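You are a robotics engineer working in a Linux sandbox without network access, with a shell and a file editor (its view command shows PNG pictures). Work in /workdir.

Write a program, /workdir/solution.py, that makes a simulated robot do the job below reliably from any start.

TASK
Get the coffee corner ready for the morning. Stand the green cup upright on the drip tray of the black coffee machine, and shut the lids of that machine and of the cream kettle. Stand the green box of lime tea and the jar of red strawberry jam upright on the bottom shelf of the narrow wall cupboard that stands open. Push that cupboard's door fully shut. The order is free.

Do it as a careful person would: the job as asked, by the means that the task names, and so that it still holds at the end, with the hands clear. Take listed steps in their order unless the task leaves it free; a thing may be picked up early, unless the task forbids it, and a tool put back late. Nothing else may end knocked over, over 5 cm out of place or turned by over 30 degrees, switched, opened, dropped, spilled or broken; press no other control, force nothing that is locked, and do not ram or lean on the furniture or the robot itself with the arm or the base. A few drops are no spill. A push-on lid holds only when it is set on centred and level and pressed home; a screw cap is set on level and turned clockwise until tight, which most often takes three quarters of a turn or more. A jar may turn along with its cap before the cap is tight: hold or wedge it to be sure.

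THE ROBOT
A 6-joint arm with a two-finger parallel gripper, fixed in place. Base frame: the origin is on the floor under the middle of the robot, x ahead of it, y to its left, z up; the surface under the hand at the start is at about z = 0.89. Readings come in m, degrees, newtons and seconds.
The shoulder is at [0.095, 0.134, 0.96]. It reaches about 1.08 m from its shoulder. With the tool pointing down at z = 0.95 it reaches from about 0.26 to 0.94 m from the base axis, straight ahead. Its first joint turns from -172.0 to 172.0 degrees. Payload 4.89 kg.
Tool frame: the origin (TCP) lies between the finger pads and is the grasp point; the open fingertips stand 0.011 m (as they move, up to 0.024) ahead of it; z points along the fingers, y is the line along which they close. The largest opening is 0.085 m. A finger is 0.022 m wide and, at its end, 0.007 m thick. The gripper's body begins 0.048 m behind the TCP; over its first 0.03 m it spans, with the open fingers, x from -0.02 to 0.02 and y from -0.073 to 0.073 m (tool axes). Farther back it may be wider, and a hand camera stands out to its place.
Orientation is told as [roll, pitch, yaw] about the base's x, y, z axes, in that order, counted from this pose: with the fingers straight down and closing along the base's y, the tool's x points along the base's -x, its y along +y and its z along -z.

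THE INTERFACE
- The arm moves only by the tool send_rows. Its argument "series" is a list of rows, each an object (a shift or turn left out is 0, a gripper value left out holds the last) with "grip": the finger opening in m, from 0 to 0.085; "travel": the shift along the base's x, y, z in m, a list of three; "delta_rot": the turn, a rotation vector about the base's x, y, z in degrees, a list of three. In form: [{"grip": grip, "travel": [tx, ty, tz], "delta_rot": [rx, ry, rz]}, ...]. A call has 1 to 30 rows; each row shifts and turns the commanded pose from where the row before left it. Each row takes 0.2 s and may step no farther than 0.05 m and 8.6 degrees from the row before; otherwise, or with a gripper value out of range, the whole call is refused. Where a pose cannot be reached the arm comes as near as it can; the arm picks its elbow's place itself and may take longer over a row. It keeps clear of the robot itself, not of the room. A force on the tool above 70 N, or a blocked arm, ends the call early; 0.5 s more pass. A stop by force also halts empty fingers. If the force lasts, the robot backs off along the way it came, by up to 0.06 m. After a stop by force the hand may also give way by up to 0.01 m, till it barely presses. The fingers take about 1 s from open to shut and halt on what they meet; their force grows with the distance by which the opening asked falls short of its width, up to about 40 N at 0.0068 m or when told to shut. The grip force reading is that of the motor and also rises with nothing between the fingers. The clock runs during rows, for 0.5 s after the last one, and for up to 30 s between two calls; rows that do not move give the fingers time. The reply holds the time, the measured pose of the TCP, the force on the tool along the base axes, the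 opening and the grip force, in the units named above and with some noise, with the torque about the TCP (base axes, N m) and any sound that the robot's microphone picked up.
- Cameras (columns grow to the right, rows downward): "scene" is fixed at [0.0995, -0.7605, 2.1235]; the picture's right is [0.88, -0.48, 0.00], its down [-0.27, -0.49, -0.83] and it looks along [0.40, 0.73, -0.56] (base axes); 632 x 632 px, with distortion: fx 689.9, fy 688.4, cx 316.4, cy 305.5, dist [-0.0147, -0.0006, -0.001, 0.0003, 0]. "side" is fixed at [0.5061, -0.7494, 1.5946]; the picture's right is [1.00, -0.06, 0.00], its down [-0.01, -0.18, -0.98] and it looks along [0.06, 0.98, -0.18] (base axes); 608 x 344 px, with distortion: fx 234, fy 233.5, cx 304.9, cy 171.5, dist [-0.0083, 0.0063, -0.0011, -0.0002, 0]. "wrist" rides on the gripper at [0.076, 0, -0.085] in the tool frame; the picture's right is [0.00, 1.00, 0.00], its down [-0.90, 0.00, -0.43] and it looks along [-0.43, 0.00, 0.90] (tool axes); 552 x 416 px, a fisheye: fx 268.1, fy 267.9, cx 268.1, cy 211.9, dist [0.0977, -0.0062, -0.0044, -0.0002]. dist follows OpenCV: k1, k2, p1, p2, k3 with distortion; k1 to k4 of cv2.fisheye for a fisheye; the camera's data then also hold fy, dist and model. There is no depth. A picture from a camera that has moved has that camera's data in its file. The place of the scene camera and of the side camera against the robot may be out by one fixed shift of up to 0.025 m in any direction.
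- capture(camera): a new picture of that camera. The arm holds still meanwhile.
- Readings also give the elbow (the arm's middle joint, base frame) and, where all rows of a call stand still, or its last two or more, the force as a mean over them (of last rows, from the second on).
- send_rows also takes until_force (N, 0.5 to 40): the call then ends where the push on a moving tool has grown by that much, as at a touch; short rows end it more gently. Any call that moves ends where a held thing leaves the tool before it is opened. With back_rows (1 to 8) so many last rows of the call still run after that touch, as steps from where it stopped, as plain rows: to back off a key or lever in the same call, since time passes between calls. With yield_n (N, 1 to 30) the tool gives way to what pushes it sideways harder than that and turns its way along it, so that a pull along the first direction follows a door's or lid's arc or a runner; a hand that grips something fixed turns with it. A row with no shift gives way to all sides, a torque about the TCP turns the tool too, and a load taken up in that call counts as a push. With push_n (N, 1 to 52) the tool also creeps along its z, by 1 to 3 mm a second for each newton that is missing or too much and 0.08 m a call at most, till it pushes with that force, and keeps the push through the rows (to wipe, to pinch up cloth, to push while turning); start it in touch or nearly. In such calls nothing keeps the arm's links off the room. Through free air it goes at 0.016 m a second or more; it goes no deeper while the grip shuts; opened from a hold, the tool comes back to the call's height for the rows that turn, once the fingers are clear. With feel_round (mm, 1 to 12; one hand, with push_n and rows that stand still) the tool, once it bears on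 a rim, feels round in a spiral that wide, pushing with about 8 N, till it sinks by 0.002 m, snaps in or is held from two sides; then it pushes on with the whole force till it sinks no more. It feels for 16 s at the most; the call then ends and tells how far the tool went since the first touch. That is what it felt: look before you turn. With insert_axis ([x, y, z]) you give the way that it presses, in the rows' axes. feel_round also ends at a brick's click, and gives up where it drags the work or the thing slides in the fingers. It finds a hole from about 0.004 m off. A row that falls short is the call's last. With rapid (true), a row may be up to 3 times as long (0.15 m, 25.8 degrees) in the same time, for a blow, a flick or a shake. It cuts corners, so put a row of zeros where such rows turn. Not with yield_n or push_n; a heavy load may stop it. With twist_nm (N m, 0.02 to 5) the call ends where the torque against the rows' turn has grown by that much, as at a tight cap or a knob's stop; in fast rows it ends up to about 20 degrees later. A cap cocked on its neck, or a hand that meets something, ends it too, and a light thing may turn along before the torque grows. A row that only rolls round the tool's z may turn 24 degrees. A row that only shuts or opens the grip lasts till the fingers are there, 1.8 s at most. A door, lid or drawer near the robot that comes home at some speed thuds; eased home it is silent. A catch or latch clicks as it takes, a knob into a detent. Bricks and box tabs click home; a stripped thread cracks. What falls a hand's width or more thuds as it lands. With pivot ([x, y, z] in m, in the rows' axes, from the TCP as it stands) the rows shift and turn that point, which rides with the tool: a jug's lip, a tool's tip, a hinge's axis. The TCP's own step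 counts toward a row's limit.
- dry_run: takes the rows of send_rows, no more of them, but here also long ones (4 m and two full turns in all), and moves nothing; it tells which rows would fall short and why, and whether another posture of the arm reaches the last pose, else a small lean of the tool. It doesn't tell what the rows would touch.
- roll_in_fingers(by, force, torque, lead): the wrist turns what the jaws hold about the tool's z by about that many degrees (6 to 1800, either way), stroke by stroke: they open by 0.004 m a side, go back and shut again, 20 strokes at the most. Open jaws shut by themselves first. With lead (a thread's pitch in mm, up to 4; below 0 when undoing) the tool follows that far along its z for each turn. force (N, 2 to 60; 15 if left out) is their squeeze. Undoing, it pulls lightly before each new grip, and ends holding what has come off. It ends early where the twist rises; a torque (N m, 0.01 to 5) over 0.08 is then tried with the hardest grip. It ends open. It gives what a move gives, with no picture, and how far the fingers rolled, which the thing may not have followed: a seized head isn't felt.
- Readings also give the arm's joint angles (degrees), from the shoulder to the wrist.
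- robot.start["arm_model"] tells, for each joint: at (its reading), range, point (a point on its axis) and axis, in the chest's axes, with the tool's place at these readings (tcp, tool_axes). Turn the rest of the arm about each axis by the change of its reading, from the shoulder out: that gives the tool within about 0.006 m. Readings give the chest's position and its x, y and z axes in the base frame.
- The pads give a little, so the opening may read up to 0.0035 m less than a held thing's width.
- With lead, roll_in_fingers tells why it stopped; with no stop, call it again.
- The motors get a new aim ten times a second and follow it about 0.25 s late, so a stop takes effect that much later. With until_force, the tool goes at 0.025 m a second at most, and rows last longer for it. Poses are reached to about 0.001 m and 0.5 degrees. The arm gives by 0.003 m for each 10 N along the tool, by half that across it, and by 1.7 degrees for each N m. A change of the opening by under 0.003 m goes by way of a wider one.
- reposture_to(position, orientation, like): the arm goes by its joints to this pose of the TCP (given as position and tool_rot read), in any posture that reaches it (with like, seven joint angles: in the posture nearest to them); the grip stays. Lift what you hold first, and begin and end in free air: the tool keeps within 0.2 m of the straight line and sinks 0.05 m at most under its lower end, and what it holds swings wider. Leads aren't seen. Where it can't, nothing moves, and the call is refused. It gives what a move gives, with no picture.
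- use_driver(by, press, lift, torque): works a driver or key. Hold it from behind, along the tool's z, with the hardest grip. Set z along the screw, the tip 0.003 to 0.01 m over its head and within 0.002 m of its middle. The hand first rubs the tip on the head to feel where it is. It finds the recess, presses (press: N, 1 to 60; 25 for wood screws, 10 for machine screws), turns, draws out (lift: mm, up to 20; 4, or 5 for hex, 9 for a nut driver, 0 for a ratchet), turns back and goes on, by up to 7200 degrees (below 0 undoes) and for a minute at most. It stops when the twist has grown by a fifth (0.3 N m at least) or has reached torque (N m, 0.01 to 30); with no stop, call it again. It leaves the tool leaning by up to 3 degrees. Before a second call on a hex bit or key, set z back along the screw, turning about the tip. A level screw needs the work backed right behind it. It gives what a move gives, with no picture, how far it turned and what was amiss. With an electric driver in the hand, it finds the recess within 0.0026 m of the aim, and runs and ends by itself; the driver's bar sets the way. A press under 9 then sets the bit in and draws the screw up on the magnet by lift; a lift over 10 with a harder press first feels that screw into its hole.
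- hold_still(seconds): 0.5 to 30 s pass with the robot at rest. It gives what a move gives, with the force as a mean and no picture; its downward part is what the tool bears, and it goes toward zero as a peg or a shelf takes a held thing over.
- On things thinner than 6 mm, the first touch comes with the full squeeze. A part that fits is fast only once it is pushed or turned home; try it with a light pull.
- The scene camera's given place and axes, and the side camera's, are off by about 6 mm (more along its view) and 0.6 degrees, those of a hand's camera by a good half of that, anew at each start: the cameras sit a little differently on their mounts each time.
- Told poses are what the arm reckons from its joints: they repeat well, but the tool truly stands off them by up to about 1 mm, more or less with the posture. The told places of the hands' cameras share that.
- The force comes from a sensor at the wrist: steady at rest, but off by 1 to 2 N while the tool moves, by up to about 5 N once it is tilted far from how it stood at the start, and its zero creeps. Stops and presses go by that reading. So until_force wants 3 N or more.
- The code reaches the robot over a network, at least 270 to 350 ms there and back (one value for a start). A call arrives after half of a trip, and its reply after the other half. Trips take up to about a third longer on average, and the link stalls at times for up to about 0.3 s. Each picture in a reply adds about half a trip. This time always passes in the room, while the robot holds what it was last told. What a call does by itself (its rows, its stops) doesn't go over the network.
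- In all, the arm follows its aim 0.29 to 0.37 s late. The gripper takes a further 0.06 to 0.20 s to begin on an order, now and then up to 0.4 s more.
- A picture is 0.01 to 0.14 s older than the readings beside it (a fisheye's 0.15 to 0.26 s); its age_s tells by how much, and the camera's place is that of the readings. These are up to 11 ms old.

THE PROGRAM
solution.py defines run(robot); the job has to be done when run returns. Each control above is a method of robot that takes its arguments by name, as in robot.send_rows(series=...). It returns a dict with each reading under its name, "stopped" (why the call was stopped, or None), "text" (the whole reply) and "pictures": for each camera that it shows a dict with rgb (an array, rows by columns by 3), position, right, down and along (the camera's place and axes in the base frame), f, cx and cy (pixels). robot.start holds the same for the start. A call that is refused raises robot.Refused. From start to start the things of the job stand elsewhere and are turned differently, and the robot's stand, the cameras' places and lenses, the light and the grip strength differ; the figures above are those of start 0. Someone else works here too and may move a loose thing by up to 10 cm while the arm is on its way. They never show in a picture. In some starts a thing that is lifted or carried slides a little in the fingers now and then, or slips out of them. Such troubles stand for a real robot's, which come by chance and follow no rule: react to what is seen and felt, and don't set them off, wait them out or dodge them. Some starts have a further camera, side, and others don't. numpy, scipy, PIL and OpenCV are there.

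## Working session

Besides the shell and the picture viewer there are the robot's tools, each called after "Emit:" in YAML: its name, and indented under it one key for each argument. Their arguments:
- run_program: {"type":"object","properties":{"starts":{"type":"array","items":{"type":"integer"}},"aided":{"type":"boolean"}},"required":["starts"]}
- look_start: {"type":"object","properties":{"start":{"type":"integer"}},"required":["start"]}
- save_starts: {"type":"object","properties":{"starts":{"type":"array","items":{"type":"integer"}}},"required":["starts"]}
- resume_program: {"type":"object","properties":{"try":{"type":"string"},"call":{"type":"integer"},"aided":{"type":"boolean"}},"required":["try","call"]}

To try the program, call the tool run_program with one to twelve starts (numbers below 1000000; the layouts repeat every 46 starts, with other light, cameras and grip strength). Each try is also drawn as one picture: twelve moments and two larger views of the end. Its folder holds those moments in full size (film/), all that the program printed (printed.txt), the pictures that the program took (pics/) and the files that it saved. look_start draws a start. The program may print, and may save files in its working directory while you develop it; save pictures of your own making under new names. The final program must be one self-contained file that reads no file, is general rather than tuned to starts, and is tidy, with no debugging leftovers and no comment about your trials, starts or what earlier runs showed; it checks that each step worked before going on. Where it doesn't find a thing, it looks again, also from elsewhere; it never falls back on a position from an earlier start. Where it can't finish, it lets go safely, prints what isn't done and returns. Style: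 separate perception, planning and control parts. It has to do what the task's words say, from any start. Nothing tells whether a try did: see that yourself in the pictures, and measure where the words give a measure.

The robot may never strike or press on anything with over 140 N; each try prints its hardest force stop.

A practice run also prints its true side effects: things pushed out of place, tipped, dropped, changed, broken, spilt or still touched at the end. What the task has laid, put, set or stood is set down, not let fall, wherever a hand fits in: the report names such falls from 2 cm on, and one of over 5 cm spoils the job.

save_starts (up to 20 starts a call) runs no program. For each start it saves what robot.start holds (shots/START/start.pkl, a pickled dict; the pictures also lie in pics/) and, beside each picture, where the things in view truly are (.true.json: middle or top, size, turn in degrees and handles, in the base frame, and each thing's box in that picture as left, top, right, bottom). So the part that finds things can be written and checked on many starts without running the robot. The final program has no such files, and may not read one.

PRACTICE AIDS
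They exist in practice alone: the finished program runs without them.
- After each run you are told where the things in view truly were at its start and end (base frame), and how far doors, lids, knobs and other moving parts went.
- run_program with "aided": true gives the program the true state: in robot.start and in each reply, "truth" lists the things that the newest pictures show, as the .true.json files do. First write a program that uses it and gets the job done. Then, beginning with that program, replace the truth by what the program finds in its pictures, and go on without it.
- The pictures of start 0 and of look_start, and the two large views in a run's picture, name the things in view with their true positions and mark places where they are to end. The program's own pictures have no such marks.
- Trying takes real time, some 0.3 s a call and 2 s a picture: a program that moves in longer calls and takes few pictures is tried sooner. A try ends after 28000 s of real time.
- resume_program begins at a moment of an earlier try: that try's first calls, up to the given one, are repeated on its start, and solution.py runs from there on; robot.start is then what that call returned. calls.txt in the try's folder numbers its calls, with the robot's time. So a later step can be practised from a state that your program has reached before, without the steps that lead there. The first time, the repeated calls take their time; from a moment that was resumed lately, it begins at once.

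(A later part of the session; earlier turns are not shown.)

Emit:
run_program:
  starts: [1,2,3]
  aided: true

```text
start 1: the program ran to its end; ended at 323 s after 131 calls; force stops 0; side effects: none; picture: runs/004_start1/film.png
truly, at the start (base frame, m): coffee brewer lid middle [0.731, 0.361, 1.251], turned to 75.0 degrees (shut 0.0, open 80.0); kettle lid middle [0.826, 0.195, 1.161], turned to 75.0 degrees (shut 0.0, open 82.0); jam jar middle [0.584, 0.064, 0.937], turned -59.0 degrees; narrow wall cupboard bottom shelf top [0.812, 0.317, 1.497], turned -45.0 degrees; lime tea box middle [0.663, -0.081, 0.95], turned -148.0 degrees; coffee cup middle [0.429, 0.354, 0.929], turned 142.0 degrees; coffee brewer cup tray top [0.63, 0.28, 0.912], turned -51.0 degrees; narrow wall cupboard door middle [0.679, -0.083, 1.828], turned to 90.0 degrees (shut 0.0, open 95.0); coffee brewer cup button middle [0.636, 0.251, 1.13], slid to -0.0 (shut 0.0, open 0.002); coffee brewer power button middle [0.603, 0.292, 1.13], slid to -0.0 (shut 0.0, open 0.002); coffee brewer middle [0.701, 0.338, 1.031], turned -51.0 degrees
truly, at the end (base frame, m): coffee brewer lid middle [0.675, 0.317, 1.192], turned to -0.0 degrees (shut 0.0, open 80.0); kettle lid middle [0.861, 0.22, 1.105], turned to -0.0 degrees (shut 0.0, open 82.0); jam jar middle [0.698, 0.306, 1.544], turned 3.0 degrees; lime tea box middle [0.792, 0.221, 1.557], turned -163.0 degrees; coffee cup middle [0.629, 0.278, 0.951], turned 110.0 degrees; coffee brewer cup tray top [0.63, 0.28, 0.912], turned -51.0 degrees; narrow wall cupboard door middle [0.692, 0.197, 1.828], turned to -0.0 degrees (shut 0.0, open 95.0); coffee brewer power button middle [0.603, 0.292, 1.13],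 slid to -0.0 (shut 0.0, open 0.002); coffee brewer cup button middle [0.636, 0.251, 1.13], slid to -0.0 (shut 0.0, open 0.002); coffee brewer middle [0.701, 0.338, 1.031], turned -51.0 degrees; brewer water tank middle [0.778, 0.4, 1.012], turned -51.0 degrees; kettle switch middle [0.762, 0.27, 0.928], turned to 0.0 degrees (shut 0.0, open 14.0)
truly, parts that move: coffee brewer lid turns from 0 (shut) to 80 (open) degrees: 75 at the start, -0 to 75 on the way, -0 at the end; kettle lid turns from 0 (shut) to 82 (open) degrees: 75 at the start, -0 to 75 on the way, -0 at the end; narrow wall cupboard door turns from 0 (shut) to 95 (open) degrees: 90 at the start, 0 to 90 on the way, -0 at the end; coffee brewer cup button slides from 0 (shut) to 2 (open) mm: -0 at the start, -0 to -0 on the way, -0 at the end; coffee brewer power button slides from 0 (shut) to 2 (open) mm: -0 at the start, -0 to -0 on the way, -0 at the end; kettle switch turns from 0 (shut) to 14 (open) degrees: 0 at the start, 0 to 0 on the way, 0 at the end; oven mode dial turns from 0 (shut) to 270 (open) degrees: 0 at the start, 0 to 0 on the way, 0 at the end; dishwasher start button slides from 0 (shut) to 2 (open) mm: -0 at the start, -0 to -0 on the way, -0 at the end
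]
  #112 274.4 21r uf=20 p=[0.5425, 0.1141, 1.4855] F=[4.2, 0.2, -0.5] o=0.0 g=20.7 stopped in row 9: the force on the tool changed by as much as was asked; the commanded pose now lies on the row's line, as far along as the tool got ["stopped in row 9: the force on the tool changed by as much as was asked; the commanded pose now lies on the row's line, as far along as the tool got"]
look flap 113 [-0.0, -0.0, 29.1]
  #114 280.5 23r uf=10 p=[0.5611, 0.1477, 1.4875] F=[3.7, -0.6, 1.8] o=0.0 g=20.3  ['mean force: [3.53, -0.46, 1.96]']
  #115 286.1 23r uf=10 p=[0.5789, 0.1825, 1.4888] F=[3.7, -0.7, 1.8] o=0.0 g=20.7  ['mean force: [3.61, -0.45, 1.74]']
  #116 291.7 23r uf=10 p=[0.5975, 0.2164, 1.4924] F=[3.8, -0.2, 1.6] o=0.0 g=20.1  ['mean force: [3.68, -0.06, 1.63]', 'heard: click']
  #117 295.6 23r uf=10 p=[0.6076, 0.2351, 1.4916] F=[2.2, -3.0, 1.2] o=0.0 g=21.3 stopped in row 15: the force on the tool changed by as much as was asked; the commanded pose now lies on the row's line, as far along as the tool got ["stopped in row 15: the force on the tool changed by as much as was asked; the commanded pose now lies on the row's line, as far along as the tool got"]
press -0.007387334604044774
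  #118 296.9 0r uf=None p=[0.6075, 0.235, 1.4917] F=[2.9, -2.7, 1.5] o=0.0 g=20.7  ['mean force: [2.74, -3.05, 1.5]']
look pressed 119 [-0.0, -0.0, -0.0]
  #120 299.6 6r uf=None p=[0.5856, 0.2201, 1.4932] F=[3.6, 0.2, 1.9] o=0.0 g=19.8  ['mean force: [3.76, 0.24, 1.72]']
  #121 302.2 8r uf=None p=[0.5457, 0.2088, 1.4645] F=[3.9, 0.0, 1.9] o=0.0 g=20.8  ['mean force: [3.8, 0.01, 1.77]']
  #122 304.6 2r uf=None p=[0.5457, 0.2088, 1.4645] F=[3.6, 0.5, 2.0] o=0.0847 g=0.2  ['mean force: [3.86, 0.28, 1.85]']
look after 123 [-0.0, -0.0, -0.0]
  #124 309.7 18r uf=None p=[0.55, 0.1436, 1.5999] F=[1.9, 0.5, 0.3] o=0.0847 g=0.0  ['mean force: [1.92, 0.16, 0.25]']
err [-0.0002  0.0007 -0.0001] [0.1308 0.1993]
look end 125 [-0.0, -0.0, -0.0]
  #126 314.3 15r uf=None p=[0.5298, 0.135, 1.2202] F=[1.2, 0.1, 0.2] o=0.0847 g=0.2  ['mean force: [1.23, -0.18, 0.05]']
err [ 0.0008 -0.0009  0.0002] [-0.1295  0.2   ]
look end 127 [-0.0, -0.0, -0.0]
  #128 318.4 12r uf=None p=[0.487, 0.2693, 1.1793] F=[1.6, -0.4, 0.6] o=0.0847 g=0.2  ['mean force: [1.56, -0.3, 0.51]']
  #129 321.4 10r uf=None p=[0.4232, 0.2842, 1.22] F=[0.6, 0.0, 0.3] o=0.0847 g=0.0  ['mean force: [0.58, -0.17, 0.37]']
err [ 0.0003 -0.0001  0.    ] [ 0.1576 -0.4002]
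look end 130 [-0.0, -0.0, -0.0]
look end 131 [-0.0, -0.0, -0.0]

start 2: the program ran to its end; ended at 339 s after 140 calls; force stops 0; side effects: lime tea box x111 broken; picture: runs/004_start2/film.png
truly, at the start (base frame, m): coffee brewer lid middle [0.731, 0.291, 1.251], turned to 75.0 degrees (shut 0.0, open 80.0); kettle lid middle [0.826, 0.125, 1.161], turned to 75.0 degrees (shut 0.0, open 82.0); jam jar middle [0.536, -0.058, 0.937], turned 30.0 degrees; narrow wall cupboard bottom shelf top [0.813, 0.247, 1.497], turned -45.0 degrees; lime tea box middle [0.708, -0.05, 0.95], turned -94.0 degrees; coffee cup middle [0.408, 0.044, 0.929], turned -155.0 degrees; coffee brewer cup tray top [0.63, 0.209, 0.912], turned -51.0 degrees; narrow wall cupboard door middle [0.679, -0.154, 1.828], turned to 90.0 degrees (shut 0.0, open 95.0); coffee brewer power button middle [0.603, 0.221, 1.13], slid to -0.0 (shut 0.0, open 0.002); coffee brewer cup button middle [0.636, 0.181, 1.13], slid to -0.0 (shut 0.0, open 0.002); coffee brewer middle [0.702, 0.267, 1.031], turned -51.0 degrees; brewer water tank middle [0.778, 0.329, 1.012], turned -51.0 degrees; kettle switch middle [0.763, 0.199, 0.928], turned to 0.0 degrees (shut 0.0, open 14.0); kettle middle [0.838, 0.134, 1.004], turned -145.0 degrees; coffee brewer plug middle [0.937, 0.308, 1.135], turned -45.0 degrees
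truly, at the end (base frame, m): coffee brewer lid middle [0.675, 0.246, 1.192], turned to -0.0 degrees (shut 0.0, open 80.0); kettle lid middle [0.861, 0.149, 1.105], turned to -0.0 degrees (shut 0.0, open 82.0); coffee cup middle [0.629, 0.208, 0.951], turned -24.0 degrees; coffee brewer cup tray top [0.63, 0.209, 0.912], turned -51.0 degrees; narrow wall cupboard door middle [0.692, 0.127, 1.828], turned to -0.0 degrees (shut 0.0, open 95.0); coffee brewer power button middle [0.603, 0.221, 1.13], slid to -0.0 (shut 0.0, open 0.002); coffee brewer cup button middle [0.636, 0.181, 1.13], slid to -0.0 (shut 0.0, open 0.002); coffee brewer middle [0.702, 0.267, 1.031], turned -51.0 degrees; brewer water tank middle [0.778, 0.329, 1.012], turned -51.0 degrees; kettle switch middle [0.763, 0.199, 0.928], turned to 0.0 degrees (shut 0.0, open 14.0)
truly, parts that move: coffee brewer lid turns from 0 (shut) to 80 (open) degrees: 75 at the start, -0 to 75 on the way, -0 at the end; kettle lid turns from 0 (shut) to 82 (open) degrees: 75 at the start, -0 to 75 on the way, -0 at the end; narrow wall cupboard door turns from 0 (shut) to 95 (open) degrees: 90 at the start, 0 to 90 on the way, -0 at the end; coffee brewer power button slides from 0 (shut) to 2 (open) mm: -0 at the start, -0 to -0 on the way, -0 at the end; coffee brewer cup button slides from 0 (shut) to 2 (open) mm: -0 at the start, -0 to -0 on the way, -0 at the end; kettle switch turns from 0 (shut) to 14 (open) degrees: 0 at the start, 0 to 0 on the way, 0 at the end; dishwasher start button slides from 0 (shut) to 2 (open) mm: -0 at the start, -0 to -0 on the way, -0 at the end; oven mode dial turns from 0 (shut) to 270 (open) degrees: 0 at the start, 0 to 0 on the way, 0 at the end
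 [-0.1279  0.0004]
  #116 280.0 2r uf=None p=[0.6259, -0.2296, 1.4304] F=[3.0, 3.2, 7.5] o=0.0 g=17.2  ['mean force: [2.69, 3.07, 7.49]']
look flap0 117 [-0.0, -0.0, 90.0]
  #118 284.9 10r uf=8 p=[0.6524, -0.2451, 1.4865] F=[3.3, 3.0, 6.9] o=0.0 g=17.3  ['mean force: [3.43, 3.16, 6.85]']
  #119 290.6 13r uf=20 p=[0.5736, -0.1708, 1.4889] F=[3.4, 3.0, 7.2] o=0.0 g=17.1  ['mean force: [3.35, 3.01, 6.46]']
look flap 120 [-0.0, -0.0, 70.9]
  #121 297.3 13r uf=20 p=[0.5314, -0.0598, 1.4887] F=[2.2, 3.2, 6.3] o=0.0 g=17.3  ['mean force: [2.58, 3.04, 6.1]']
look flap 122 [-0.0, -0.0, 49.1]
  #123 304.3 14r uf=20 p=[0.5427, 0.0671, 1.4888] F=[3.2, 2.9, 2.6] o=0.0 g=17.2  ['mean force: [3.31, 2.82, 1.6]']
look flap 124 [-0.0, -0.0, 24.6]
  #125 310.7 13r uf=20 p=[0.601, 0.1621, 1.491] F=[2.9, 3.1, 4.8] o=0.0 g=17.3  ['mean force: [3.11, 3.13, 4.91]', 'heard: click']
look flap 126 [-0.0, -0.0, 0.0]
  #127 313.8 16r uf=10 p=[0.6053, 0.1675, 1.4907] F=[0.4, -0.2, 5.1] o=0.0 g=17.9 stopped in row 9: the force on the tool changed by as much as was asked; the commanded pose now lies on the row's line, as far along as the tool got ["stopped in row 9: the force on the tool changed by as much as was asked; the commanded pose now lies on the row's line, as far along as the tool got"]
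press -0.006709641400043524
  #128 315.2 0r uf=None p=[0.6053, 0.1675, 1.4907] F=[0.8, -0.1, 5.2] o=0.0 g=17.3  ['mean force: [0.68, -0.09, 5.28]']
look pressed 129 [-0.0, -0.0, -0.0]
  #130 317.9 6r uf=None p=[0.5873, 0.1492, 1.4897] F=[3.0, 3.8, 5.8] o=0.0 g=16.4  ['mean force: [2.92, 3.72, 5.55]']
  #131 320.5 8r uf=None p=[0.5531, 0.1396, 1.4552] F=[3.1, 3.0, 4.6] o=0.0 g=17.6  ['mean force: [2.72, 3.37, 4.49]']
  #132 323.2 2r uf=None p=[0.5531, 0.1397, 1.4551] F=[2.5, 3.0, 4.2] o=0.0851 g=0.0  ['mean force: [2.6, 3.08, 4.46]']
look after 133 [-0.0, -0.0, -0.0]
  #134 328.8 20r uf=None p=[0.5505, 0.0716, 1.5996] F=[0.1, 1.6, -0.5] o=0.0851 g=0.2  ['mean force: [0.34, 1.52, -0.44]']
err [ 0.0003 -0.0003 -0.0004] [0.0695 0.0993]
look end 135 [-0.0, -0.0, -0.0]
  #136 333.4 15r uf=None p=[0.5291, 0.0651, 1.2199] F=[-0.4, 0.8, -1.7] o=0.0851 g=0.1  ['mean force: [-0.06, 0.81, -2.04]']
err [ 0.0001  0.0002 -0.0001] [0.0471 0.0989]
look end 137 [-0.0, -0.0, -0.0]
  #138 337.9 15r uf=None p=[0.4233, 0.2133, 1.2196] F=[-1.3, 0.9, -0.2] o=0.0851 g=0.0  ['mean force: [-1.11, 0.72, -0.03]']
err [ 0.0004 -0.     -0.0004] [ 0.0125 -0.1004]
look end 139 [-0.0, -0.0, -0.0]
look end 140 [-0.0, -0.0, -0.0]

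start 3: the program ran to its end; ended at 340 s after 137 calls; force stops 0; side effects: lime tea box x111 broken; picture: runs/004_start3/film.png
truly, at the start (base frame, m): coffee brewer lid middle [0.311, 0.722, 1.251], turned to 75.0 degrees (shut 0.0, open 80.0); kettle lid middle [0.496, 0.672, 1.161], turned to 75.0 degrees (shut 0.0, open 82.0); jam jar middle [0.446, 0.454, 0.937], turned 176.0 degrees; lime tea box middle [0.512, 0.3, 0.95], turned -164.0 degrees; coffee cup middle [0.23, 0.413, 0.929], turned -52.0 degrees; coffee brewer cup tray top [0.297, 0.593, 0.912], turned -6.0 degrees; narrow wall cupboard door middle [0.589, 0.372, 1.828], turned to 90.0 degrees (shut 0.0, open 95.0)
truly, at the end (base frame, m): coffee brewer lid middle [0.304, 0.651, 1.192], turned to -0.0 degrees (shut 0.0, open 80.0); kettle lid middle [0.503, 0.714, 1.105], turned to -0.0 degrees (shut 0.0, open 82.0); jam jar middle [0.303, 0.661, 1.544], turned -159.0 degrees; lime tea box middle [0.424, 0.665, 1.557], turned -118.0 degrees; coffee cup middle [0.297, 0.592, 0.951], turned 12.0 degrees; coffee brewer cup tray top [0.297, 0.593, 0.912], turned -6.0 degrees; narrow wall cupboard door middle [0.4, 0.579, 1.828], turned to 0.0 degrees (shut 0.0, open 95.0); coffee brewer cup button middle [0.322, 0.577, 1.13], slid to -0.0 (shut 0.0, open 0.002); coffee brewer power button middle [0.27, 0.583, 1.13], slid to -0.0 (shut 0.0, open 0.002); coffee brewer middle [0.307, 0.685, 1.031], turned -6.0 degrees; kettle switch middle [0.398, 0.68, 0.928], turned to 0.0 degrees (shut 0.0, open 14.0); brewer water tank middle [0.317, 0.782, 1.012], turned -6.0 degrees; kettle middle [0.498, 0.687, 1.004], turned -100.0 degrees; coffee brewer plug middle [0.445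, 0.88, 1.135], turned 0.0 degrees
truly, parts that move: coffee brewer lid turns from 0 (shut) to 80 (open) degrees: 75 at the start, -0 to 75 on the way, -0 at the end; kettle lid turns from 0 (shut) to 82 (open) degrees: 75 at the start, -0 to 75 on the way, -0 at the end; narrow wall cupboard door turns from 0 (shut) to 95 (open) degrees: 90 at the start, 0 to 90 on the way, 0 at the end; coffee brewer cup button slides from 0 (shut) to 2 (open) mm: -0 at the start, -0 to -0 on the way, -0 at the end; coffee brewer power button slides from 0 (shut) to 2 (open) mm: -0 at the start, -0 to -0 on the way, -0 at the end; kettle switch turns from 0 (shut) to 14 (open) degrees: 0 at the start, 0 to 0 on the way, 0 at the end; dishwasher start button slides from 0 (shut) to 2 (open) mm: -0 at the start, -0 to -0 on the way, -0 at the end; oven mode dial turns from 0 (shut) to 270 (open) degrees: 0 at the start, 0 to 0 on the way, 0 at the end
 #119 305.5 25r uf=20 p=[0.3771, 0.3967, 1.4851] F=[0.3, 7.1, -8.9] o=0.0 g=33.7 stopped in row 10: the force on the tool changed by as much as was asked; the commanded pose now lies on the row's line, as far along as the tool got ["stopped in row 10: the force on the tool changed by as much as was asked; the commanded pose now lies on the row's line, as far along as the tool got"]
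look flap 120 [-0.0, -0.0, 35.1]
  #121 308.8 26r uf=10 p=[0.3729, 0.4094, 1.485] F=[0.9, 7.4, -9.6] o=0.0 g=34.6 stopped in row 10: the force on the tool changed by as much as was asked; the commanded pose now lies on the row's line, as far along as the tool got ["stopped in row 10: the force on the tool changed by as much as was asked; the commanded pose now lies on the row's line, as far along as the tool got"]
press 0.12895890280125677
  #122 310.2 0r uf=None p=[0.3731, 0.4094, 1.4848] F=[2.1, 7.8, -11.5] o=0.0 g=33.9  ['mean force: [1.75, 7.63, -10.72]']
look pressed 123 [-0.0, -0.0, 32.4]
  #124 314.5 14r uf=None p=[0.3083, 0.5189, 1.4948] F=[0.4, 5.4, -5.5] o=0.0 g=33.9  ['mean force: [0.32, 5.38, -5.95]', 'heard: click']
  #125 317.1 8r uf=None p=[0.288, 0.4834, 1.4663] F=[1.3, 6.3, -5.3] o=0.0 g=34.1  ['mean force: [1.05, 6.24, -5.51]']
  #126 319.6 2r uf=None p=[0.2879, 0.4834, 1.4663] F=[0.1, 5.9, -5.7] o=0.0848 g=0.0  ['mean force: [0.51, 6.31, -5.72]']
look after 127 [-0.0, -0.0, 0.0]
  #128 322.5 6r uf=None p=[0.3053, 0.4964, 1.4724] F=[0.1, 6.0, -5.6] o=0.0848 g=0.1  ['mean force: [0.16, 5.9, -5.81]']
  #129 327.0 18r uf=None p=[0.3382, 0.4402, 1.5995] F=[0.1, 1.4, -3.4] o=0.0848 g=0.1  ['mean force: [-0.04, 0.82, -3.59]']
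err [ 0.0002  0.0002 -0.0005] [-0.2578 -0.0014]
look end 130 [-0.0, -0.0, 0.0]
  #131 330.6 9r uf=None p=[0.3665, 0.3976, 1.5344] F=[-0.1, 0.4, -2.7] o=0.0848 g=0.0  ['mean force: [0.07, 0.3, -2.53]']
  #132 334.1 13r uf=None p=[0.328, 0.4199, 1.2192] F=[-0.7, -0.7, -0.7] o=0.0848 g=0.1  ['mean force: [-0.38, -0.56, -1.2]']
err [ 0.     -0.0001 -0.0008] [0.2591 0.1998]
look end 133 [-0.0, -0.0, 0.0]
  #134 337.4 8r uf=None p=[0.3221, 0.4707, 1.2262] F=[0.1, -0.3, -2.9] o=0.0848 g=0.1  ['mean force: [0.06, -0.37, -2.51]']
  #135 338.9 9r uf=None p=[0.2942, 0.4776, 1.2305] F=[0.2, 0.3, -2.4] o=0.0848 g=0.2  ["out of reach, approached as far as the arm can: row 3 (row 3: the arm would meet the robot's body; short by 0.003 m and 1.0 degrees)"]
err [0.1462 0.0276 0.0105] [32.2087 -6.5011]
look end 136 [-0.0, -0.0, 0.0]
look end 137 [-0.0, -0.0, 0.0]
```

```bash
cd /workdir; ls; ls src dev runs; wc -l src/* dev/*.py
```

```text
dev
pics
runs
shots
solution.py
src
start0
view
dev:
_all.py
aided1.py
cal003.npy
cam0.py
common.py
ex1.py
kf.py
kin0.py
m1.py
m2.py
mont.py
summ.py
t_door.py
t_flap.py
t_plan.py

runs:
003_start1
004_start1
004_start2
004_start3

src:
a_head.py
b_shapes.py
d_plan.py
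e_control.py
  147 src/a_head.py
  134 src/b_shapes.py
  396 src/d_plan.py
   80 src/e_control.py
  757 dev/_all.py
   64 dev/aided1.py
   85 dev/cam0.py
   18 dev/common.py
   27 dev/ex1.py
   20 dev/kf.py
   34 dev/kin0.py
   15 dev/m1.py
   23 dev/m2.py
   14 dev/mont.py
   17 dev/summ.py
   15 dev/t_door.py
   10 dev/t_flap.py
   21 dev/t_plan.py
 1877 total
```

```bash
cd /workdir; cat src/a_head.py src/b_shapes.py
```

```text
"""Gets the coffee corner ready: cup on the drip tray, both lids shut, tea and jam
on the cupboard's bottom shelf, cupboard door shut.

Parts, in order: geometry, shapes, perception, planning, control, the job.
Lengths are in metres and angles in degrees, in the base frame unless a frame is named.
"""
import itertools
from dataclasses import dataclass, field, replace

import cv2
import numpy as np
from scipy.optimize import least_squares
from scipy.spatial.transform import Rotation


class Failed(Exception):
    """A step could not be done; the message tells why."""


# ======================================================================================
# Geometry
# ======================================================================================

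X, Y, Z = np.eye(3)


def turn(axis, degrees):
    return Rotation.from_rotvec(np.radians(degrees) * np.asarray(axis, float)).as_matrix()


def wrap(degrees, period=360.0):
    return (degrees + period / 2) % period - period / 2


def norm(v):
    return np.linalg.norm(v, axis=-1)


def unit(v):
    return v / (norm(v)[..., None] + 1e-12)


def dot(a, b):
    return np.sum(a * b, axis=-1)


def grid(*values):
    """All combinations of the given values, one to a row."""
    return np.array(list(itertools.product(*values)), float)


class Frame:
    """A rigid placement. Calling it takes points from this frame to its parent."""

    def __init__(self, origin=(0, 0, 0), axes=np.eye(3)):
        self.origin, self.axes = np.array(origin, float), np.array(axes, float)

    @staticmethod
    def level(x, y, z, yaw):
        return Frame((x, y, z), turn(Z, yaw))

    def __call__(self, points):
        return np.asarray(points, float) @ self.axes.T + self.origin

    def __matmul__(self, other):
        return Frame(self(other.origin), self.axes @ other.axes)

    def local(self, points):
        return (np.asarray(points, float) - self.origin) @ self.axes

    def inverse(self):
        return Frame(-self.origin @ self.axes, self.axes.T)

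    @property
    def yaw(self):
        return np.degrees(np.arctan2(self.axes[1, 0], self.axes[0, 0]))

    @property
    def tilt(self):
        return np.degrees(np.arccos(np.clip(self.axes[2, 2], -1, 1)))


@dataclass
class Solid:
    """A block whose upright edges are rounded; rounded all the way it is a cylinder."""
    frame: Frame
    half: np.ndarray
    rounding: float = 0.0

    def placed(self, frame):
        return Solid(frame @ self.frame, self.half, self.rounding)

    def distance(self, points):
        q = np.abs(self.frame.local(points)) - self.half
        x, y, z = q[..., 0] + self.rounding, q[..., 1] + self.rounding, q[..., 2]
        return self._corner(self._corner(x, y) - self.rounding, z)

    @staticmethod
    def _corner(a, b):
        return np.where((a > 0) & (b > 0), np.sqrt(a * a + b * b), np.maximum(a, b))


def block(xs, ys, zs, rounding=0.0):
    spans = np.array([xs, ys, zs], float)
    return Solid(Frame(spans.mean(1)), np.ptp(spans, axis=1) / 2, rounding)


def post(x, y, radius, zs):
    return block((x - radius, x + radius), (y - radius, y + radius), zs, radius)


def placed(solids, frame):
    return [solid.placed(frame) for solid in solids]


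def ring(radius, z, count, x=0.0, y=0.0):
    a = np.linspace(0, 2 * np.pi, count, endpoint=False)
    return np.c_[x + radius * np.cos(a), y + radius * np.sin(a), np.full(count, z)]


# A pose of the tool is (x, y, z, heading, pitch): the fingers point along the heading, dip
# below the horizontal by the pitch, and always close along a level line.

def tool_axes(poses):
    heading, pitch = np.radians(poses[..., 3]), np.radians(poses[..., 4])
    ahead = np.stack([np.cos(heading), np.sin(heading), 0 * heading], -1)
    cos, sin = np.cos(pitch)[..., None], np.sin(pitch)[..., None]
    return np.stack([-sin * ahead - cos * Z, np.cross(Z, ahead), cos * ahead - sin * Z], -1)


def tool_frame(pose):
    return Frame(pose[:3], tool_axes(pose))


def pose_with(tool_point, at, heading, pitch):
    """The pose that brings a point given in the tool frame to a place."""
    pose = np.r_[at, heading, pitch].astype(float)
    pose[:3] -= tool_axes(pose) @ tool_point
    return pose


def shifted(pose, back=0.0, up=0.0, away=0.0):
    """The pose drawn back along the fingers, raised, and drawn away on the level."""
    axes = tool_axes(pose)
    return pose + np.r_[-back * axes[:, 2] + up * Z - away * np.cross(axes[:, 1], Z), 0, 0]


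# ======================================================================================
# Shapes of the furniture, the appliances and the loose things
# ======================================================================================

COUNTER_Z, TRAY_Z, SHELF_Z = 0.89, 0.912, 1.497

# Kitchen frame: origin on the floor under the cupboard door's hinge, x to the right along
# the wall, y into the wall.
FURNITURE = [
    block((-3, 3), (-0.30, 0.5), (0, COUNTER_Z)),               # counter
    block((-3, 3), (-0.34, 0.5), (0, 0.86)),                    # its fronts, handles and knobs
    block((-3, 3), (0.315, 1), (0, 3)),                         # wall
    block((-2, -0.60), (-0.23, 0.3), (0.8, 0.90)),              # draining board
    block((0.035, 0.65), (-0.25, 0.28), (0.8, 0.935)),          # hob
    block((-0.40, 0), (0.02, 0.4), (1.48, SHELF_Z)),            # bottom shelf
    block((-0.40, 0), (0.04, 0.4), (1.703, 2.2)),               # upper shelf with its jars
    block((-0.40, 0), (0.23, 0.4), (1.48, 1.72)),               # packets at the back
    block((-0.40, -0.382), (0.02, 0.4), (1.48, 2.2)),           # cupboard's left side
    block((-0.014, 0.003), (0.02, 0.4), (1.48, 2.2)),           # cupboard's right side
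    block((-3, -0.399), (0, 0.4), (1.475, 2.2)),                # neighbouring cupboards
    block((-0.45, -0.42), (-0.04, 0), (1.50, 1.66)),            # their nearest handle
    block((0, 0.65), (-0.16, 0.4), (1.66, 2.2)),                # cooker hood
    block((-1.5, 1.0), (-2, -0.85), (0, 1.0)),                  # table and chairs
]
WORKTOP = (-0.66, 0.08), (-0.30, 0.12)                          # where loose things may be

# Brewer frame: origin under the middle of the drip tray, y toward the machine's back.
BREWER = [
    block((-0.077, 0.077), (-0.066, 0.25), (0.8, TRAY_Z), 0.06),    # foot
    block((-0.055, 0.055), (0.06, 0.25), (0.8, 1.12), 0.025),       # column and tank
    block((-0.058, 0.058), (-0.016, 0.138), (1.07, 1.172), 0.05),   # head with its buttons
    block((-0.045, 0.045), (0.01, 0.12), (1.05, 1.1), 0.04),        # underside of the head
    post(0, 0.003, 0.011, (1.035, 1.1)),                            # spout
]

# Kettle frame: origin under the middle of the body, y away from the handle.
KETTLE = [
    post(0, 0, 0.088, (0.8, 0.925)),                            # base
    post(0, 0, 0.078, (0.8, 1.0)),
    post(0, 0, 0.067, (0.8, 1.105)),
    block((-0.014, 0.014), (-0.13, 0), (0.93, 1.10)),           # handle
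    post(-0.085, -0.045, 0.022, (0.8, 0.945)),                  # switch
]


@dataclass(eq=False)
class Flap:
    """A hinged part. In its own frame x runs from the hinge to the free edge, y out of its
    outer face and z along the hinge; it opens by turning about z."""
    name: str
    owner: str
    hinge: Frame
    solids: list
    widest: float

    def frame(self, owner_frame, angle):
        return owner_frame @ self.hinge @ Frame.level(0, 0, 0, angle)


BREWER_LID = Flap("coffee machine's lid", "brewer", Frame((0, 0.132, 1.175), np.c_[-Y, Z, -X]),
                  [block((0, 0.148), (0, 0.031), (-0.06, 0.06)),
                   block((0.14, 0.173), (0.004, 0.016), (-0.018, 0.018))], 80)
KETTLE_LID = Flap("kettle's lid", "kettle", Frame((0, -0.05, 1.105), np.c_[Y, Z, X]),
                  [block((0, 0.104), (-0.012, 0.012), (-0.057, 0.057)),
                   block((0.062, 0.087), (0, 0.027), (-0.012, 0.012))], 82)
DOOR = Flap("cupboard door", "kitchen", Frame.level(0, 0, 1.481, 180),
            [block((0, 0.396), (-0.019, 0), (0, 0.7)),
             block((0.358, 0.374), (0, 0.038), (0.025, 0.175))], 95)
FLAPS = (BREWER_LID, KETTLE_LID, DOOR)


@dataclass(eq=False)
class Kind:
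    """A loose thing. Its frame's origin is the middle of its foot."""
    name: str
    body: Solid
    handle: list = field(default_factory=list)

    @property
    def height(self):
        return 2 * self.body.half[2]

    @property
    def round(self):
        return self.body.rounding > 0

    @property
    def solids(self):
        return [self.body] + self.handle

    @property
    def hull(self):
        """Points spread over the outside."""
        parts = [solid.frame(grid(*[(-1, 0, 1)] * 3) * solid.half) for solid in self.solids if not solid.rounding]
        if self.round:
            parts += [ring(self.body.rounding, z, 12) for z in (0, self.height / 2, self.height)]
        return np.vstack(parts)


CUP = Kind("cup", post(0, 0, 0.035, (0, 0.078)), [block((0.035, 0.074), (-0.006, 0.006), (0.016, 0.072))])
JAR = Kind("jam jar", post(0, 0, 0.035, (0, 0.094)))
BOX = Kind("tea box", block((-0.04, 0.04), (-0.03, 0.03), (0, 0.12)))
KINDS = (BOX, JAR, CUP)


@dataclass
class Scene:
    """What is known of the room: frames of the fixtures and things, angles of the flaps."""
    kitchen: Frame
    brewer: Frame = None
    kettle: Frame = None
    angles: dict = field(default_factory=dict)
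    things: dict = field(default_factory=dict)

    def flap_frame(self, flap, angle=None):
        return flap.frame(getattr(self, flap.owner), self.angles[flap] if angle is None else angle)

    def with_thing(self, kind, frame):
        return replace(self, things={**self.things, kind: frame})

    def solids(self, without=None):
        solids = placed(FURNITURE, self.kitchen)
        for shape, frame in ((BREWER, self.brewer), (KETTLE, self.kettle)):
            if frame is not None:
                solids += placed(shape, frame)
        for flap in self.angles:
            if flap is not without:
                solids += placed(flap.solids, self.flap_frame(flap))
        for kind, frame in self.things.items():
            if kind is not without:
                solids += placed(kind.solids, frame)
        return solids
```

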